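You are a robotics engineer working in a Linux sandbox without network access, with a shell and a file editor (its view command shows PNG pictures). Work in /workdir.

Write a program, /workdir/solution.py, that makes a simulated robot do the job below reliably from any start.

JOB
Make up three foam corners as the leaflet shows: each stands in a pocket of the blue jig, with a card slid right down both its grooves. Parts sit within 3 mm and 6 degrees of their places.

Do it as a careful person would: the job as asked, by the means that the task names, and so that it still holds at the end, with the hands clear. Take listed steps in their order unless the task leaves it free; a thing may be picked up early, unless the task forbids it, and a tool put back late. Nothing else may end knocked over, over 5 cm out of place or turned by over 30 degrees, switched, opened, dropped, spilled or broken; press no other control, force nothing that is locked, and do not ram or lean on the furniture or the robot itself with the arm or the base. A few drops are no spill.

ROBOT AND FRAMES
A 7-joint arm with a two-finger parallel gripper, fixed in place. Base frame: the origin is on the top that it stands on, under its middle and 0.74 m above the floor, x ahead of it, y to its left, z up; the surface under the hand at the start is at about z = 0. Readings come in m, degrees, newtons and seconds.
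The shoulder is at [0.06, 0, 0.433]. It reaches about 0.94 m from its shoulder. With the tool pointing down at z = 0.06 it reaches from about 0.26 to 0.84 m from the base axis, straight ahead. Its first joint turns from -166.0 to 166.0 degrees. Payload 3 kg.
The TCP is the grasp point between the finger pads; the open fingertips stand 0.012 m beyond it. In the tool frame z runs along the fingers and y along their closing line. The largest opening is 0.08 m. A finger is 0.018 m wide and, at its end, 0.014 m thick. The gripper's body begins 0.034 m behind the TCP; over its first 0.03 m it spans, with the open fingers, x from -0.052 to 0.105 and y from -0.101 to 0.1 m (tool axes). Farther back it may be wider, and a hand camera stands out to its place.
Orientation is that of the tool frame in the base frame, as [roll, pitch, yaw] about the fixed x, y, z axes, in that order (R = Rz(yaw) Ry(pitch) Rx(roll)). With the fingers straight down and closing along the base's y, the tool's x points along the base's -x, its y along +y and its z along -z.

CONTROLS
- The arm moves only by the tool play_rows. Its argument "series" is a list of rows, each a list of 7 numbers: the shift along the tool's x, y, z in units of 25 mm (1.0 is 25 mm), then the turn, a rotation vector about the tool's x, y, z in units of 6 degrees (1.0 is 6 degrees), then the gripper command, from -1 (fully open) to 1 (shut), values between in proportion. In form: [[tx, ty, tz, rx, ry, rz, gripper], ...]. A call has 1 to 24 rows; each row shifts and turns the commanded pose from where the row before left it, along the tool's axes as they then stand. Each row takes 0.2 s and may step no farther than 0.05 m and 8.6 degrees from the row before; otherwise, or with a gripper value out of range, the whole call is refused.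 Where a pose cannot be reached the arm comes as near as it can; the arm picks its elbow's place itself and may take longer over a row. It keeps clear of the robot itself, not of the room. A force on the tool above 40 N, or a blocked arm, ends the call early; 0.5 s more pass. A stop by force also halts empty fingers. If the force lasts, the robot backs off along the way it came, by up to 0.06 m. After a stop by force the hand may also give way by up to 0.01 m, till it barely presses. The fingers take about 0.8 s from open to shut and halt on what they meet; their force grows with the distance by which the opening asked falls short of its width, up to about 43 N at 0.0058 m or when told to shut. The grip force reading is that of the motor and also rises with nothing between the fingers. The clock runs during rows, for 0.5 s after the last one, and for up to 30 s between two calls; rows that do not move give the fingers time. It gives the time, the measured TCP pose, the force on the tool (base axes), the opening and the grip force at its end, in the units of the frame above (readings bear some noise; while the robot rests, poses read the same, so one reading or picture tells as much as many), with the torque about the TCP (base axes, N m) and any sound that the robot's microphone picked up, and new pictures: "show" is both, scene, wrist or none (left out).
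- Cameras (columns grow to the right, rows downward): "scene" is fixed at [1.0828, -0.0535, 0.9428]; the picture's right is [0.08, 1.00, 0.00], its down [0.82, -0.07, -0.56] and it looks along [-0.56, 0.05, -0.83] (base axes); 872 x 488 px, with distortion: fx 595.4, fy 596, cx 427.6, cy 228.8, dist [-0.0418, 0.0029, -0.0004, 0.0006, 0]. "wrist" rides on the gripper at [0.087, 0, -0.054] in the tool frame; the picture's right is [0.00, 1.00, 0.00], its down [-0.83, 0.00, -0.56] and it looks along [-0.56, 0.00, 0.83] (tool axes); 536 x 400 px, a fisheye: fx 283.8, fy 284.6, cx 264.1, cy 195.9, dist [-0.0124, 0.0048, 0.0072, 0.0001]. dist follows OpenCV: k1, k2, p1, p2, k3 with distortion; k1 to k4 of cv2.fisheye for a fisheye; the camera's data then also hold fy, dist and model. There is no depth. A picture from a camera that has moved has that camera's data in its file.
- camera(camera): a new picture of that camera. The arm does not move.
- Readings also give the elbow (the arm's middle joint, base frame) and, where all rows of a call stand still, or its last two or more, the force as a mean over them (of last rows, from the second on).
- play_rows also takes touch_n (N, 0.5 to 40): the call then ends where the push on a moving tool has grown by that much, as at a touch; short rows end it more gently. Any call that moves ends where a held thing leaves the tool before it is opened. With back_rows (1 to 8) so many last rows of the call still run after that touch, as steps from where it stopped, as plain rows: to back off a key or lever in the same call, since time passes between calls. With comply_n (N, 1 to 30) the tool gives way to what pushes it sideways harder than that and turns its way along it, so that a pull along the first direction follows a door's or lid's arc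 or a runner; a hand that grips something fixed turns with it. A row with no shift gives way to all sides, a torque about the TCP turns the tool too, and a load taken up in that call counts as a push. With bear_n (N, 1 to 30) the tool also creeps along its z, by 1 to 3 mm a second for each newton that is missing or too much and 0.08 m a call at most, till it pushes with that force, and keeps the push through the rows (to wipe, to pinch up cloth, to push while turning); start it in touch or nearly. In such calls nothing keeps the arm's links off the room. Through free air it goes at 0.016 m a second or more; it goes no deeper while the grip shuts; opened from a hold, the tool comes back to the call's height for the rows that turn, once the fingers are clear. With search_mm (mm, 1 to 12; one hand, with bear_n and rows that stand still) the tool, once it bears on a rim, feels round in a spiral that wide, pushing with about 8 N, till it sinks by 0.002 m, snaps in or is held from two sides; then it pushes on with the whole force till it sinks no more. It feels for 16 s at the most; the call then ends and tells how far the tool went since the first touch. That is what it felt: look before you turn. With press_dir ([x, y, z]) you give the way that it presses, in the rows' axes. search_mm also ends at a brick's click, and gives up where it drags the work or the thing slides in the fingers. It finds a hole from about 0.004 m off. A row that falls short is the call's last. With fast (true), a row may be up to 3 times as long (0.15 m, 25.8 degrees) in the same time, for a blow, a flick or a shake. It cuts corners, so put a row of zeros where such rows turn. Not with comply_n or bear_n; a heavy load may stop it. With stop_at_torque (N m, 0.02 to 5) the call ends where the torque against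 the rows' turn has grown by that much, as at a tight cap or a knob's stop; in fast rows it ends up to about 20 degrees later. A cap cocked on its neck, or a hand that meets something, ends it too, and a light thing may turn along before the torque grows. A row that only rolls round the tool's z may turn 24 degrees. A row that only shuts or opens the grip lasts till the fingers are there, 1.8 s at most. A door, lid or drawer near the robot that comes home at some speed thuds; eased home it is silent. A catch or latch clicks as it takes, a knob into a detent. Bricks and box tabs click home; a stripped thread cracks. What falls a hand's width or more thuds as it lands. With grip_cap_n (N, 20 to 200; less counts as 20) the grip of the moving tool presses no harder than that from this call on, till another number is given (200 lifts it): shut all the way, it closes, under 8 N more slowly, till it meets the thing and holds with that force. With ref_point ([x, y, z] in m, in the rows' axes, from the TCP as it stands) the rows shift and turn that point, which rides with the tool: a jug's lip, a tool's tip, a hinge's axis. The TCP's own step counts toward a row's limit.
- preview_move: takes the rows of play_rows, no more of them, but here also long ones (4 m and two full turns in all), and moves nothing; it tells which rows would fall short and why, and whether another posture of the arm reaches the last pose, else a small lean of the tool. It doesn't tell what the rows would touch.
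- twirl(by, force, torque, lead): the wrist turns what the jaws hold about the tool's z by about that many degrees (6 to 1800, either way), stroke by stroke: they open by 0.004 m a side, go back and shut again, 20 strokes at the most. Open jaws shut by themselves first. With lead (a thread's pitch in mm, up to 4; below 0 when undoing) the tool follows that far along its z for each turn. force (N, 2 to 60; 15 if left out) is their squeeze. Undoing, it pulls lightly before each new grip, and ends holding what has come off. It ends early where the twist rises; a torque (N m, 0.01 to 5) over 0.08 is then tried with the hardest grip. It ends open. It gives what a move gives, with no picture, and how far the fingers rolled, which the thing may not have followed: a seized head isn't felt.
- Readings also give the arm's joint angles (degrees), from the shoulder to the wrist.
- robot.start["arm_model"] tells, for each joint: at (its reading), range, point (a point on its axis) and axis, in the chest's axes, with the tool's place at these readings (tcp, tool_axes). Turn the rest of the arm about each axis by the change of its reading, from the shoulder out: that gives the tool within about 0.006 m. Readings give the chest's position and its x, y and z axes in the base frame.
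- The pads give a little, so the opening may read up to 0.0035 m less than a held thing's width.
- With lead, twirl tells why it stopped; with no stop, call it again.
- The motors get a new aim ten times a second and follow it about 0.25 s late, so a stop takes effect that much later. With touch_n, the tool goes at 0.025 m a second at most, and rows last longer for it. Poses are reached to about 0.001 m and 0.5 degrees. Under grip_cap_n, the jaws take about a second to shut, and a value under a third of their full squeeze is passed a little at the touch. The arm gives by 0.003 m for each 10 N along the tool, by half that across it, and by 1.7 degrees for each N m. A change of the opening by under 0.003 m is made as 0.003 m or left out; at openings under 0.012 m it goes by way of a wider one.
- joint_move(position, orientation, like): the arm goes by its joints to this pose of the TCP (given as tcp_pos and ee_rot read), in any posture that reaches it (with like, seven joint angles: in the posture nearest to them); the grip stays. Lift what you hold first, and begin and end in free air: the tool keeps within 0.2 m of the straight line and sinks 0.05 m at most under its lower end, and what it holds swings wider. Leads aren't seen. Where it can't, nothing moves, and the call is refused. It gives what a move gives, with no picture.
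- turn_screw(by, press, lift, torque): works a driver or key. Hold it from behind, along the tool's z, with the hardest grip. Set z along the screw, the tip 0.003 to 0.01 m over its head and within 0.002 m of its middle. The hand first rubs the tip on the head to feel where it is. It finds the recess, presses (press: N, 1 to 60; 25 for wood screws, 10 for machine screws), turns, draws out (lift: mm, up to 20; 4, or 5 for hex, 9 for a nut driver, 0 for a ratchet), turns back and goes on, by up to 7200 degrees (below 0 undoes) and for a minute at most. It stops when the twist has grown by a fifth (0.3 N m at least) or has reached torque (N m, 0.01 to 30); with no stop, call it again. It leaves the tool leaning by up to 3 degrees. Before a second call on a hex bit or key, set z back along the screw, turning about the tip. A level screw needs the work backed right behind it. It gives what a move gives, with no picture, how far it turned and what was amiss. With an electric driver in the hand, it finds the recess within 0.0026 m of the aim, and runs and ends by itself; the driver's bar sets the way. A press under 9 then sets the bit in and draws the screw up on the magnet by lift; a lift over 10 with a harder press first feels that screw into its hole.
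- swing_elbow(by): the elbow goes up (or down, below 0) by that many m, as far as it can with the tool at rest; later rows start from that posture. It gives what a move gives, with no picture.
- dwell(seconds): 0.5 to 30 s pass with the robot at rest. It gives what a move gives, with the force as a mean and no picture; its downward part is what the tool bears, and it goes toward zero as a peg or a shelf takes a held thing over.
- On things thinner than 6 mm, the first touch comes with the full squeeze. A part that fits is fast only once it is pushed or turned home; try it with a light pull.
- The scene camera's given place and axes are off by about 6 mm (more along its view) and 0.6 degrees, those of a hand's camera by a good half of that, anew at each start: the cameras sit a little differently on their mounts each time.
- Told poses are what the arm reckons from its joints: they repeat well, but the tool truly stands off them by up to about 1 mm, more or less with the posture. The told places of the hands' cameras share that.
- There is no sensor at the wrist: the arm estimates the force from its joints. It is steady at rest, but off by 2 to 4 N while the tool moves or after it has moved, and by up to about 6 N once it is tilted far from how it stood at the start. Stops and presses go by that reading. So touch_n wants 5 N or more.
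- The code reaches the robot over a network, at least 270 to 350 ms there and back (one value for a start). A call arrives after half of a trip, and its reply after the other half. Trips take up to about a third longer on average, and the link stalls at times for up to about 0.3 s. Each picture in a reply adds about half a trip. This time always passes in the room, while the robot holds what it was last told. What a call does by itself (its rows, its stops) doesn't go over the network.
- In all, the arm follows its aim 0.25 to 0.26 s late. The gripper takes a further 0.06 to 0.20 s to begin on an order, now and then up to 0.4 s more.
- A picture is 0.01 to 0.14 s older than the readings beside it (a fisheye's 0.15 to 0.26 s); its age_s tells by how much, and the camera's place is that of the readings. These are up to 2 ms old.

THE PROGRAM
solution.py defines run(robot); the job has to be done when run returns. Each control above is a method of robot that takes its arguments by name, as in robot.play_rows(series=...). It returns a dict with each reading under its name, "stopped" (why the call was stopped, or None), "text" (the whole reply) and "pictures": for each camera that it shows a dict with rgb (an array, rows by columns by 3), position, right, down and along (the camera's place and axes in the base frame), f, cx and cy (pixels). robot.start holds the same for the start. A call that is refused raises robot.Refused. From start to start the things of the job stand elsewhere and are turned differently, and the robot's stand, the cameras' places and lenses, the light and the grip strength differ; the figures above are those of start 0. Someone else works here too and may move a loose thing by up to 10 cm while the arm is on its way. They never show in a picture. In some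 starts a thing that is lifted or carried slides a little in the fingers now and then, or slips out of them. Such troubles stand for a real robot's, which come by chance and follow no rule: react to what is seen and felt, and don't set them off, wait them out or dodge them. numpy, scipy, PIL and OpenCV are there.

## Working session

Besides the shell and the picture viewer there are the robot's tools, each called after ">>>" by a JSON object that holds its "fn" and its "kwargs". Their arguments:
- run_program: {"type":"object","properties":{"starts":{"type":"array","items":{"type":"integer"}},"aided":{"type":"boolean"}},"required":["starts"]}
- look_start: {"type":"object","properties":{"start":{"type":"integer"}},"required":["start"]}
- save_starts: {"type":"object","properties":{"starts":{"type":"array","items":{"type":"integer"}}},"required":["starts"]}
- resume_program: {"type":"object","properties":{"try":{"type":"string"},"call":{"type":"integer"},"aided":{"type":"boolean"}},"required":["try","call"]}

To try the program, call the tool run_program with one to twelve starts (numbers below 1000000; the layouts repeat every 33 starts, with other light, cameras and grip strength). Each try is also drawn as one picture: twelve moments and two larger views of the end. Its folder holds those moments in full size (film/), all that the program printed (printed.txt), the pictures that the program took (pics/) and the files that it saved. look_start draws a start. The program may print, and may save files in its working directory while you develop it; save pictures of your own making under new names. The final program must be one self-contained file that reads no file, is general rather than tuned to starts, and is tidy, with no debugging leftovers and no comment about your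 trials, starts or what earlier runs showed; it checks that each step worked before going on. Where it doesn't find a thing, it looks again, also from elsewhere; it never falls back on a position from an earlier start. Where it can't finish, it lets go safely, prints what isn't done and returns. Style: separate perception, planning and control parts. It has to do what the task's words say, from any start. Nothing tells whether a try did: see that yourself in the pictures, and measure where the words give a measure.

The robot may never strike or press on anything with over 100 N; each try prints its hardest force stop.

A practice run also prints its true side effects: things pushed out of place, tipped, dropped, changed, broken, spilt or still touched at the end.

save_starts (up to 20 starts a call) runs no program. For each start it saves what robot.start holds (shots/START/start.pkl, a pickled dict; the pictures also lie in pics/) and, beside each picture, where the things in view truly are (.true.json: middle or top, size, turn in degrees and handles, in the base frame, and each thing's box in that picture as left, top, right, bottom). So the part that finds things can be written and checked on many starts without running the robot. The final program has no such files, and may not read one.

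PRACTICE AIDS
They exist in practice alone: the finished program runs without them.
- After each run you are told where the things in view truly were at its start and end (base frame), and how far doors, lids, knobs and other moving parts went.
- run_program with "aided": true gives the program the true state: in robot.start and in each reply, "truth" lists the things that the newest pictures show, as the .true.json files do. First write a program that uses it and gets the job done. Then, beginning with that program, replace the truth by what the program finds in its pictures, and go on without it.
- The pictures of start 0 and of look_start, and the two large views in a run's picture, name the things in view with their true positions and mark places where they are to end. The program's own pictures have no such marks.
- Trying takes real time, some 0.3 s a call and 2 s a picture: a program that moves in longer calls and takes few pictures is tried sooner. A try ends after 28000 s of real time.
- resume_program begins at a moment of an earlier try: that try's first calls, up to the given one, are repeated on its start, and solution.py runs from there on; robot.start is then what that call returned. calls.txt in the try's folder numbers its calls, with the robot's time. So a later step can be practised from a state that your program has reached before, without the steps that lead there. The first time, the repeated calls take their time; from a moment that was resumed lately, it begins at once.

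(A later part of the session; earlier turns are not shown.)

```bash
cd /workdir && ls && wc -l src/*.py && ps aux | grep -c toyrun && cmp solution.py tmp/final_067.py; cat src/d_stray.py | head -400
```

```text
__pycache__
dev
pics
runs
shots
solution.py
src
start0
tmp
   358 src/a_head.py
   298 src/b_view.py
   274 src/c_find.py
   143 src/c_stray.py
   388 src/d_plan.py
   440 src/d_stray.py
   151 src/e_control.py
   337 src/f_scout.py
   629 src/g_job.py
  3018 total
1

# ---- Taking up a stray card ----------------------------------------------------------

HALF_TURN = level_pose(0, 0, 0, 180)
END_FOR_END = turn_about(CARD.middle, [0, 1, 0], 180)
FACE_UP = make_pose((0, -CARD_HEIGHT / 2, MM), turn([1, 0, 0], -90))
ON_SIDE = make_pose(CARD_WIDTH / 2 * UP, turn([0, 1, 0], 90)) @ make_pose(-CARD.middle)
END_HOLDS = [(np.eye(4), card_in_hand(CARD_GRIP_DEPTHS[0], slant)) for slant in (0, 22, 45, 55)]
SIDE_HOLDS = [(ON_SIDE, card_in_hand(CARD_GRIP_DEPTHS[0]) @ level_pose(aside * MM, 0, CARD_HEIGHT - CARD_WIDTH))
              for aside in (0, 12, -12, 24, -24)]
ALL_HOLDS = END_HOLDS + [(np.eye(4), END_HOLDS[0][1] @ level_pose(aside * MM, 0, 0)) for aside in (13, -13)] + SIDE_HOLDS

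# Kinds of scoop: the opening, how much nearer to its tip than in the pinch the pad meets the card, and the card's rise.
FLAT_SCOOPS = [(28 * MM, lead * MM, rise) for lead in (1, 11) for rise in (30, 35, 40, 45)]
STEEP_SCOOPS = [(40 * MM, lead * MM, rise) for rise in (45, 52, 60, 68) for lead in (5, 11)]


def stands_at(card, place):
    """Whether a card stands at a place, whichever way round or up."""
    offset = transform(inverse(place), transform(card, CARD.middle)) - CARD.middle
    return np.all(np.abs(offset) < np.array([5, 2, 4]) * MM) and min(np.abs(np.diag(card.T @ place)[1:3])) > 0.99


def room_under(card, things):
    """How far a card can sink till it meets a thing or the table."""
    points, height = transform(card, CARD.edge_points), max(lowest(CARD, card), 0)
    return next((depth for depth in np.arange(0, height, 2 * MM) if gap_from(points - (depth + MM) * UP, things) < 0),
                height)


def scoop_way(lying, stance, held, things, kind):
    """The tool's poses that raise a lying card about the x of a frame under its far edge, which sinks where it can."""
    opening, lead, rise = kind
    height, raised = 2 * transform(stance, CARD.middle)[2], lying @ make_pose(axes=turn([1, 0, 0], -rise))
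    sink = room_under(raised @ stance, things) * UP * (rise > 0)
    stages = [(angle, -1.5 * MM) for angle in np.arange(0, rise - np.degrees(0.6 * opening / CARD_HEIGHT), 6)]
    shifts = [transform(lying, turn([1, 0, 0], -angle) @ UP * (height + room)) - sink * angle / rise
              - transform(raised, [0, -opening / 2, height - lead])
              for angle, room in [(0, 5 * MM)] * bool(stages) + stages]
    way = [shifted(raised @ inverse(held), shift) for shift in [*shifts, -sink]]
    return [backed_off(way[0], 0.03), *way]


def scoops(reach, card, holds, edge, things, stretch=0.01, kinds=FLAT_SCOOPS):
    """Ways to take a stray card by a free edge, which one pad raises till it lies along the fingers.

    A hold is the card's pose in a frame under its lower edge, and that frame in the tool's.
    Each result is the tool's poses from the approach to the pinch, the opening, and the card in the tool's frame.
    """
    for stance, held in holds:
        for frame in sorted((pose @ inverse(stance) for pose in (card, card @ END_FOR_END)), key=lambda f: -f[2, 2]):
            lying = frame if frame[2, 1] > 0 else frame @ HALF_TURN
            stands = lying[2, 1] < 0.5
            slope = 90 if stands else np.degrees(np.arctan2(lying[2, 2], lying[2, 1]))
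            if slope < -10 or (held[2, 2] > -0.99 and not stands):
                continue
            for kind in dict.fromkeys((opening, lead * (not stands), min(90 - slope, rise))
                                      for opening, lead, rise in kinds):
                ways = [scoop_way(lying, stance, held @ flip, things, kind) for flip in (np.eye(4), HALF_TURN)]
                for way in sorted(ways, key=lambda way: -reach.roll_spare(way[-1])):
                    if (lean_of(way[0]) < 70 and reach.allows(way, stretch, 10 + stretch / 2 / MM)
                            and hand_has_room(way[1::3] + way[2:3] + way[::len(way) - 1], kind[0], things, edge)
                            and gap(hand_parts(way[1], kind[0]), [(CARD, card)]) > MM):
                        yield way, kind[0], held @ stance


def plan_scoops(reach, card, futile, edge, things):
    """The scoops that haven't failed twice, the surest first; no steep ones where a miss could send the card down."""
    steep = edge.inside(footing(card)) > 0.05
    for kinds, holds in ((FLAT_SCOOPS, END_HOLDS + SIDE_HOLDS), (FLAT_SCOOPS + STEEP_SCOOPS, ALL_HOLDS * steep)):
        for scoop in scoops(reach, card, holds, edge, things, kinds=kinds):
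            if sum(apart(scoop[0][1], way[1])[0] < 0.01 for way in futile) < 2:
                yield scoop


def plan_slot(reach, stand, slots, held, edge, things):
    """The first of some slots that a held card can be stood in, and the card's pose in the stand's frame; or None.

    A card that is held by its side is stood on its other side, where it can then be taken by an end.
    """
    upright = abs(held[2, 2]) > 0.3
    for slot in slots:
        places = [SLOTS[slot] @ flip @ (np.eye(4) if upright else ON_SIDE) for flip in (np.eye(4), HALF_TURN)]
        for place in sorted(places, key=lambda place: -reach.roll_spare(stand @ place @ inverse(held))):
            tool = stand @ place @ inverse(held)
            if (reach.allows([tool]) and hand_has_room([tool], 10 * MM, things, edge, 0.0)
                    and (upright or any(scoops(reach, stand @ place, END_HOLDS, edge, things, 0.02)))):
                return slot, place
    return None


# ---- Pushing a stray card to where it can be taken up --------------------------------

SKIM = 3 * MM  # fingertips planned so high over a surface are let down till they touch it
SHOVE_HEIGHTS = np.array([3, 9, 17, 27, 33, 46, 60]) * MM
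RUN_UP, LEAST_SHOVE = 7 * MM, 10 * MM
EASY, GAMBLE = 6, 20  # costs, counted in plain pushes: of an easy series at the most, and of a shove that may do harm
SHUT_TIPS = np.array(list(itertools.product((-8, 0, 8), (-13, -4, 4, 13), [12]))) * MM
JUTTING = 15 * MM  # a card whose middle lies nearer than this to the table's edge juts over it
PUSH_STEP, PUSH_RADII, MOST_PLACES = 5 * MM, (0.262, 0.755), 1200
ROOMY = 45 * MM  # with this much room round a card the hand can push it almost any way
CARD_SWAY = 26 * MM  # a push this far off its middle turns a card as much as it slides it
CARD_RIM = np.linspace(CARD_OUTLINE, np.roll(CARD_OUTLINE, -1, axis=0), 8).reshape(-1, 3)
CARD_RIM_NORMALS = np.tile([-UP, [1, 0, 0], UP, [-1, 0, 0]], (8, 1))
LYING_CARD = transform(FACE_UP, CARD_RIM[np.arange(len(CARD_RIM)) % 8 < 4]) * [0.88, 0.92, 1]


class Relief:
    """Charts of the table: how high the things stand over each spot, and how far from them it lies."""

    CELL = 2 * MM

    def __init__(self, things):
        self.tops = np.zeros(self._cells(WORKSPACE[1])[::-1] + 1, np.float32)
        parts = [transform(pose, [[*xy, z] for xy in outline for z in levels])
                 for solid, pose in things + ROBOT_BODY for outline, *levels in solid.prisms]
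        for corners in sorted(parts, key=lambda corners: corners[:, 2].max()):
            cv2.fillConvexPoly(self.tops, cv2.convexHull(self._cells(corners)), corners[:, 2].max())
        self.wide_tops = cv2.dilate(self.tops, cv2.getStructuringElement(cv2.MORPH_ELLIPSE, (5, 5)))
        self.rooms = cv2.distanceTransform(np.uint8(self.tops == 0), cv2.DIST_L2, 5) * self.CELL

    def _cells(self, points):
        return np.int32((np.clip(points[..., :2], *WORKSPACE) - WORKSPACE[0]) / self.CELL + 0.5)

    def under(self, points, chart=None):
        cells = self._cells(points)
        return (self.tops if chart is None else chart)[cells[..., 1], cells[..., 0]]

    def routes(self, goals, centre, radius):
        """A chart of how far a card has to go, round the things and round a circle, to the nearest of some places."""
        free = np.uint8(self.rooms > CARD_WIDTH / 2 - 2 * self.CELL)
        cv2.circle(free, self._cells(centre).tolist(), int(radius / self.CELL), 0, -1)
        reached, lengths = np.zeros_like(free), np.full(free.shape, np.inf)
        for goal in goals:
            reached[tuple(self._cells(goal[:3, 3])[::-1])] = 1
        for length in np.arange(0, 0.8, 5 * self.CELL):
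            lengths[(reached > 0) & np.isinf(lengths)] = length
            reached = cv2.dilate(reached, cv2.getStructuringElement(cv2.MORPH_ELLIPSE, (11, 11))) & free
        return lengths


def finger_way(reach, way, opening, edge, things):
    """Poses of the tool, turned either way round, along which the hand has room; None if it has none."""
    for flip in sorted((np.eye(4), HALF_TURN), key=lambda flip: -reach.roll_spare(way[0] @ flip)):
        poses = [pose @ flip for pose in way]
        if (min(map(reach.wrist_radius, poses)) > PUSH_RADII[0] and reach.allows(poses)
                and hand_has_room(poses, opening, things, edge)):
            return poses
    return None


def grounded(way, edge):
    """A way that skims a surface, begun so low that the fingertips touch it; beyond the table, begun at its level."""
    return [shifted(way[0], (-2 * SKIM if edge.margin(way[0]) > 0 else MM / 2 - SKIM) * UP), *way[1:]]


def rim_facing(card, way):
    """Points on those of a card's edges that face a level direction; on all, if the card stands steeply across it."""
    return transform(card, CARD_RIM[(CARD_RIM_NORMALS @ card[:3, :3].T @ way > 0.15) | (abs(card[:3, 1] @ way) > 0.6)])


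def snags(card, way, relief):
    """How far a card can slide till it comes over a thing, and till it runs into one."""
    leading, lengths = rim_facing(card, way), np.arange(-3, 250, 3) * MM
    tops = relief.under(leading + lengths[:, None, None] * way)
    rises = np.diff(tops, axis=0, prepend=tops[:1]) > MM
    return [lengths[met.any(axis=1)].min(initial=np.inf) for met in (rises, rises & (tops > leading[:, 2] + 1.5 * MM))]


def shove_lines(reach, card, edge, things, relief):
    """Frames at a card's middle along whose x it can be slid, each with a cost and how far to slide it.

    That is till it is clear of the things, or a little way where it may snag on one. It is a gamble to slide it
    towards a thing that will block it, or well away from the table's edge.
    """
    points, middle = transform(card, CARD.edge_points) * [1, 1, 0] + MM * UP, transform(card, CARD.middle)
    lines = [np.cross(card[:3, 1], UP) if abs(card[2, 1]) < 0.98 else card[:3, 0]]
    lines += [pose[:3, 0] for solid, pose in things if solid is JIG or solid is STAND and apart(pose, card)[0] < 0.2]
    for line, swing in itertools.product(lines, range(0, 360, 45)):
        frame = level_pose(*middle[:2], 0, np.degrees(np.arctan2(line[1], line[0])) + swing)
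        way = frame[:3, 0]
        needed = next((length for length in np.arange(0.03, 0.25, 0.01)
                       if gap_from(points + length * way, things) > 8 * MM), 0.25)
        snag, block = snags(card, way, relief)
        length, setback = min(needed, snag + 0.03, block - 4 * MM), max(-needed * way @ edge.pose[:3, 1], 0)
        goal, radius = shifted(frame, length * way), reach.radius(frame)
        if (length > LEAST_SHOVE and edge.margin(goal) > 0.03
                and min(radius, INNER_RADIUS) <= reach.radius(goal) <= max(radius, PUSH_RADII[1] - 0.08)):
            cost = needed + 2 * setback + 0.1 * (snag < needed) + 0.25 * (block < needed) + 0.03 * (swing % 90 > 0)
            yield frame, cost + GAMBLE * (block < needed or setback > 0.05), length


def shoves(reach, card, edge, things, relief, most):
    """Ways of the shut fingers that slide a card that is propped on a thing or lies on one; the cheapest first."""
    options, steps = [], np.arange(0, 0.27, PUSH_STEP)
    for frame, cost, length in shove_lines(reach, card, edge, things, relief):
        along, across, up = transform(inverse(frame), rim_facing(card, -frame[:3, 0])).T
        for yaw, aside, height in itertools.product((90, 0, 45, 135), np.arange(-32, 33, 4) * MM, SHOVE_HEIGHTS):
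            met = (np.abs(across - aside) < 8 * MM) & (up < height + 0.025)
            if not met.any() or up[met].max() < height - SKIM - MM:
                continue
            hand = make_pose(FINGERTIP * UP, turn(UP, yaw) @ HAND_DOWN)
            tips = transform(hand, SHUT_TIPS)
            start = frame @ level_pose(along[met].min() - tips[:, 0].max() - RUN_UP, aside, height)
            tops = relief.under(transform(start, tips) + steps[:, None, None] * frame[:3, 0], relief.wide_tops)
            free = steps[tops.max(axis=1) > height - MM].min(initial=np.inf) - RUN_UP - PUSH_STEP
            skims = height < 0.02 and abs(height - SKIM - tops[0].max()) < MM
            overlap = up[met].max() - height + (SKIM if skims else -5 * MM)
            flaws = 3 * abs(aside) + height + 0.15 * (overlap < MM / 2) + 0.02 * (yaw % 90 > 0)
            flaws += 0.1 * (free < length) + 6 * max(0.025 - min(free, length), 0) + GAMBLE * (free < 0.02)
            if overlap > -MM and free > LEAST_SHOVE and cost + flaws < most:
                way = [shifted(start @ hand, step * frame[:3, 0])
                       for step in steps[steps < min(free, length) + RUN_UP + PUSH_STEP]]
                options.append((cost + flaws, way[:-1:2] + way[-1:], skims))
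    for _, way, skims in sorted(options, key=lambda option: option[0]):
        if (hand_has_room([way[0], shifted(way[0], 0.02 * UP)], 0, [(CARD, card)], edge)
                and (way := finger_way(reach, way, 0, edge, things))):
            yield grounded(way, edge) if skims else way, 0.0


def pushed_places(tips, half_length, half_width):
    """Where a card comes to, step by step, as the slippery corners of the fingertips push its edge at -x.

    It ends where they come near an end of that edge.
    """
    place = np.eye(4)
    for corners in tips:
        for _ in range(8):
            local = transform(inverse(place), corners)
            ahead, aside, _ = local[local[:, 0].argmax()]
            give = max(ahead + half_length, 0) / (1 + (aside / CARD_SWAY) ** 2)
            place = place @ level_pose(give, 0, 0, -np.degrees(give * aside / CARD_SWAY ** 2))
        if ahead > -half_length - MM and abs(aside) > half_width:
            return
        yield place


def make_push(side, opening, skew, aside, bend, lean, steps):
    """A push on one side of a lying card: the tool's poses and the card's places, in the frame of the card's footing.

    The fingers stand askew to the edge, meet it a part of its half off its middle, and turn by the bend at each step.
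    The hand leans forward, over the card.
    """
    half_length, half_width = np.roll([CARD_WIDTH / 2, CARD_HEIGHT / 2], side // 90)
    tips = np.array([[x, y * (opening / 2 + 10 * MM), 0] for x in (-9 * MM, 9 * MM) for y in (-1, 1)])
    tips = transform(level_pose(0, 0, 0, skew), tips + 4 * MM * np.sign(tips) * [0, not opening, 0])
    lead = tips[tips[:, 0] > tips[:, 0].max() - MM].mean(axis=0)
    start = make_pose([-half_length - 8 * MM, aside * half_width, 0] - lead)
    step = level_pose(0, 0, 0, bend / 2) @ level_pose(PUSH_STEP, 0, 0, bend / 2)
    poses = [level_pose(PUSH_STEP * min(count, 2), 0, 0) @ np.linalg.matrix_power(step, max(count - 2, 0)) @ start
             for count in range(steps)]
    places = list(pushed_places([transform(pose, tips) for pose in poses], half_length, half_width - 4 * MM))
    frame, hand = level_pose(0, 0, 0, side), make_pose((FINGERTIP + SKIM) * UP, turn(UP, skew) @ HAND_DOWN)
    leaning = turn_about(lead + SKIM * UP, [0, 1, 0], lean) @ hand
    return frame @ poses[:len(places)] @ leaning, frame @ places @ inverse(frame), opening


class Pushes:
    """All the pushes on a lying card, by both fingertips, straight on or round a bend, or by the shut fingers.

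    Their steps stand one after another in the arrays, those of each push from one of the starts on.
    """

    def __init__(self):
        kinds = [(CARD_OPENING, 0, 0, bend, lean, 36) for lean in (0, 15) for bend in (0, 1.5, -1.5, 3, -3)]
        kinds += [(0.0, 90, 0, 0, 0, 36)] + [(0.0, skew, aside, 0, lean, 12) for lean in (0, 15)
                                             for aside in (0, 0.45, -0.45) for skew in range(0, 180, 15 + lean)]
        tools, places, self.openings = zip(*(make_push(side, *kind) for kind in kinds for side in range(0, 360, 90)))
        counts = np.array([len(poses) for poses in tools])
        self.starts, self.tools, self.places = np.cumsum(counts) - counts, np.vstack(tools), np.vstack(places)
        self.ends = self.starts + counts
        hands = np.repeat([self._hand(opening) for opening in self.openings], counts, axis=0)
        self.hands = np.einsum("nij,nkj->nki", self.tools[:, :3, :3], hands) + self.tools[:, None, :3, 3]
        self.cards = np.array([transform(place, LYING_CARD) for place in self.places])

    @staticmethod
    def _hand(opening):
        """Points round the fingertips and the palm, and last four on its fittings for each way round of the hand."""
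        tips = itertools.product((-11 * MM, 11 * MM), np.linspace(-1, 1, 3) * (opening / 2 + 16 * MM), [14 * MM])
        palm = itertools.product((-0.034, 0.034), np.linspace(-0.105, 0.105, 11), [-0.03])
        fittings = [(side * x, y, z) for side in (1, -1) for x, z in ((0.118, -0.04), (-0.054, -0.048))
                    for y in (-0.022, 0.022)]
        return [*tips, *palm, [0, 0.105, -0.03], [0, -0.105, -0.03], *fittings]

    def free(self, reach, place, edge, relief, tops):
        """The pushes from a place that are free of trouble for card and hand: the tool's poses, opening, card's end."""
        hands, cards, tools = transform(place, self.hands), transform(place, self.cards), place @ self.tools
        ends, clear = place @ self.places, relief.under(hands, tops) < hands[..., 2]
        radii = reach.wrist_radius(tools)
        free = clear[:, :-8].all(axis=1) & (radii > PUSH_RADII[0]) & (radii < PUSH_RADII[1])
        free &= np.all(relief.under(cards) <= relief.under(transform(place, LYING_CARD)), axis=1)
        free &= edge.inside(ends) > min(JUTTING - PUSH_STEP, edge.inside(place) - MM)
        towards_stop = tools[:, :3, 0] @ turn(UP, reach.roll_range.mean()) @ reach.outward(place)
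        stops = self.starts
        for fittings, sign in ((slice(-8, -4), 1), (slice(-4, None), -1)):
            possible = free & clear[:, fittings].all(axis=1) & (sign * towards_stop < 0.8)
            blocked = np.r_[np.flatnonzero(~possible), len(free)]
            stops = np.maximum(stops, np.minimum(blocked[np.searchsorted(blocked, self.starts)], self.ends))
        return [(tools[start:last + 1], opening, ends[last])
                for start, stop, opening in zip(self.starts, stops, self.openings)
                for last in range(stop - 1, start + (2 if edge.inside(place) < 0.03 else 4), -3)]


def guided_pushes(place, jig, edge, relief):
    """Pushes of the shut fingers, off a card's middle for want of room, that slide it along a side of the jig."""
    for quarter in range(0, 360, 90):
        frame, half_width = levelled(jig) @ level_pose(0, 0, 0, quarter), JIG.size[1 - quarter // 90 % 2] / 2
        card = inverse(frame) @ place
        along, across, _ = transform(card @ FACE_UP, CARD_RIM).T
        if abs(card[1, 3]) < half_width or np.abs(across).min() > half_width + 0.025:
            continue
        squared = level_pose(*card[:3, 3], 90 * round(yaw_of(card) / 90))
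        for lane in card[1, 3] + np.sign(card[1, 3]) * np.array([0, 7, 14, 21]) * MM:
            first = along[np.abs(across - lane) < 0.015].min(initial=card[0, 3]) - 0.022
            hand, way = make_pose((first, lane, FINGERTIP + SKIM), turn(UP, 90) @ HAND_DOWN), []
            for length in np.arange(0, 0.4, PUSH_STEP):
                way.append(frame @ shifted(hand, [length, 0, 0]))
                end = frame @ shifted(squared, [max(length - 0.008, 0), 0, 0])
                if relief.under(transform(end, LYING_CARD)).any() or edge.inside(end) < JUTTING - PUSH_STEP:
                    break
                if length > 0.03 and (len(way) % 3 == 0 or edge.inside(end) < JUTTING):
                    yield np.array(way), 0.0, end


def juts_well(reach, place, edge, things):
    """Whether a card that juts over the table's edge at a place, or a little less, could well be scooped up."""
    card = shifted(place, -3 * MM * edge.pose[:3, 1]) @ FACE_UP
    return (abs(place[:3, 1] @ edge.pose[:3, 1]) > 0.75
            and edge.span[0] + 0.04 < edge.along(place) < edge.span[1] - 0.04
            and any(scoops(reach, card, END_HOLDS, edge, things, 0.022)))


def is_new(way, futile):
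    """Whether a way leads in another direction than those of some others."""
    directions = [unit((poses[-1] - poses[0])[:2, 3]) for poses in (way, *futile)]
    return all(directions[0] @ other < 0.9 for other in directions[1:])


def push_costs(reach, pushes, edge, relief):
    """A push costs 1; more by shut or leaning fingers, and where it leaves the card close to a thing or the robot."""
    ends = np.array([end for _, _, end in pushes])
    kinds = np.array([1 + 0.3 * (not opening) + 0.3 * (way[0, 2, 2] > -0.99) for way, opening, _ in pushes])
    rims = np.einsum("nij,kj->nki", ends[:, :3, :3], LYING_CARD) + ends[:, None, :3, 3]
    rooms = np.minimum(relief.under(rims, relief.rooms).min(axis=1),
                       np.linalg.norm(ends[:, :2, 3] - reach.shoulder[:2], axis=1) - CARD_RADIUS + 0.015)
    return kinds + 2 * np.maximum(1 - rooms / ROOMY, 0) * (edge.inside(ends) > JUTTING)


def plan_push(reach, card, futile, edge, things, relief, most):
    """The first of a cheap series of pushes by which a lying card comes to jut well; None if all cost over the most."""
    known, order, start = Pushes(), itertools.count(), footing(card)
    goals = (edge.pose @ level_pose(along, -0.01, 0, yaw) for along in np.arange(*edge.span, 0.03) for yaw in (-35, 35))
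    routes = relief.routes([goal for goal in goals if juts_well(reach, goal, edge, things)], reach.shoulder,
                           min(reach.radius(start), CARD_RADIUS) - 0.02)
    queue, seen = [(0, next(order), 0, start, [])], set()
    while queue and len(seen) < MOST_PLACES:
        _, _, cost, place, series = heapq.heappop(queue)
        juts = edge.inside(place) < JUTTING
        key = (juts, *(place[:2, 3] // 0.015), yaw_of(place) % 180 // 12) if series else None
        if key in seen or (series and not juts and edge.margin(place) < 0.025):
            continue
        if len(series) == 1:
            way, opening = series[0]
            if not (way := is_new(way, futile) and finger_way(reach, [*way[:-1:2], way[-1]], opening, edge, things)):
                continue
            series = [(grounded(way, edge), opening)]
        if series and juts and juts_well(reach, place, edge, things):
            return series[0]
        seen.add(key)
        pushes = known.free(reach, place, edge, relief, relief.wide_tops if series else relief.tops)
        if not series:
            pushes += guided_pushes(place, next(pose for solid, pose in things if solid is JIG), edge, relief)
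        for (way, opening, end), more in zip(pushes, push_costs(reach, pushes, edge, relief) if pushes else []):
            total, left = cost + more, relief.under(end[:3, 3], routes)
            if total + left / 0.17 < most:
                heapq.heappush(queue, (total + left / 0.06, next(order), total, end, series + [(way, opening)]))
    return None


def plan_nudge(reach, card, futile, edge, things, most):
    """The fingers' next way and opening for a stray card, unlike some futile ways; None if there is none."""
    relief, flat = Relief(things), abs(card[2, 1]) > 0.97
    if not flat or relief.under(transform(footing(card), LYING_CARD)).any():
        options = shoves(reach, card, edge, things, relief, most)
        shove = next((shove for shove in options if is_new(shove[0], futile)), None)
        if shove or not flat or lowest(CARD, card) > SKIM:
            return shove
    return plan_push(reach, card, futile, edge, things, relief, most)


# ---- Righting a corner that lies like a roof, with its apex up -----------------------

HINGE = np.array([14.75, -14.75, 0]) * MM  # the middle of the floor's edge that it tips over
HOOK = np.array([-9, 9, 92]) * MM  # where the fingers lift it
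SADDLE_OPENING = 66 * MM


def lies_like_a_roof(foam):
    return foam[2, :3] @ APEX > 0.9
```

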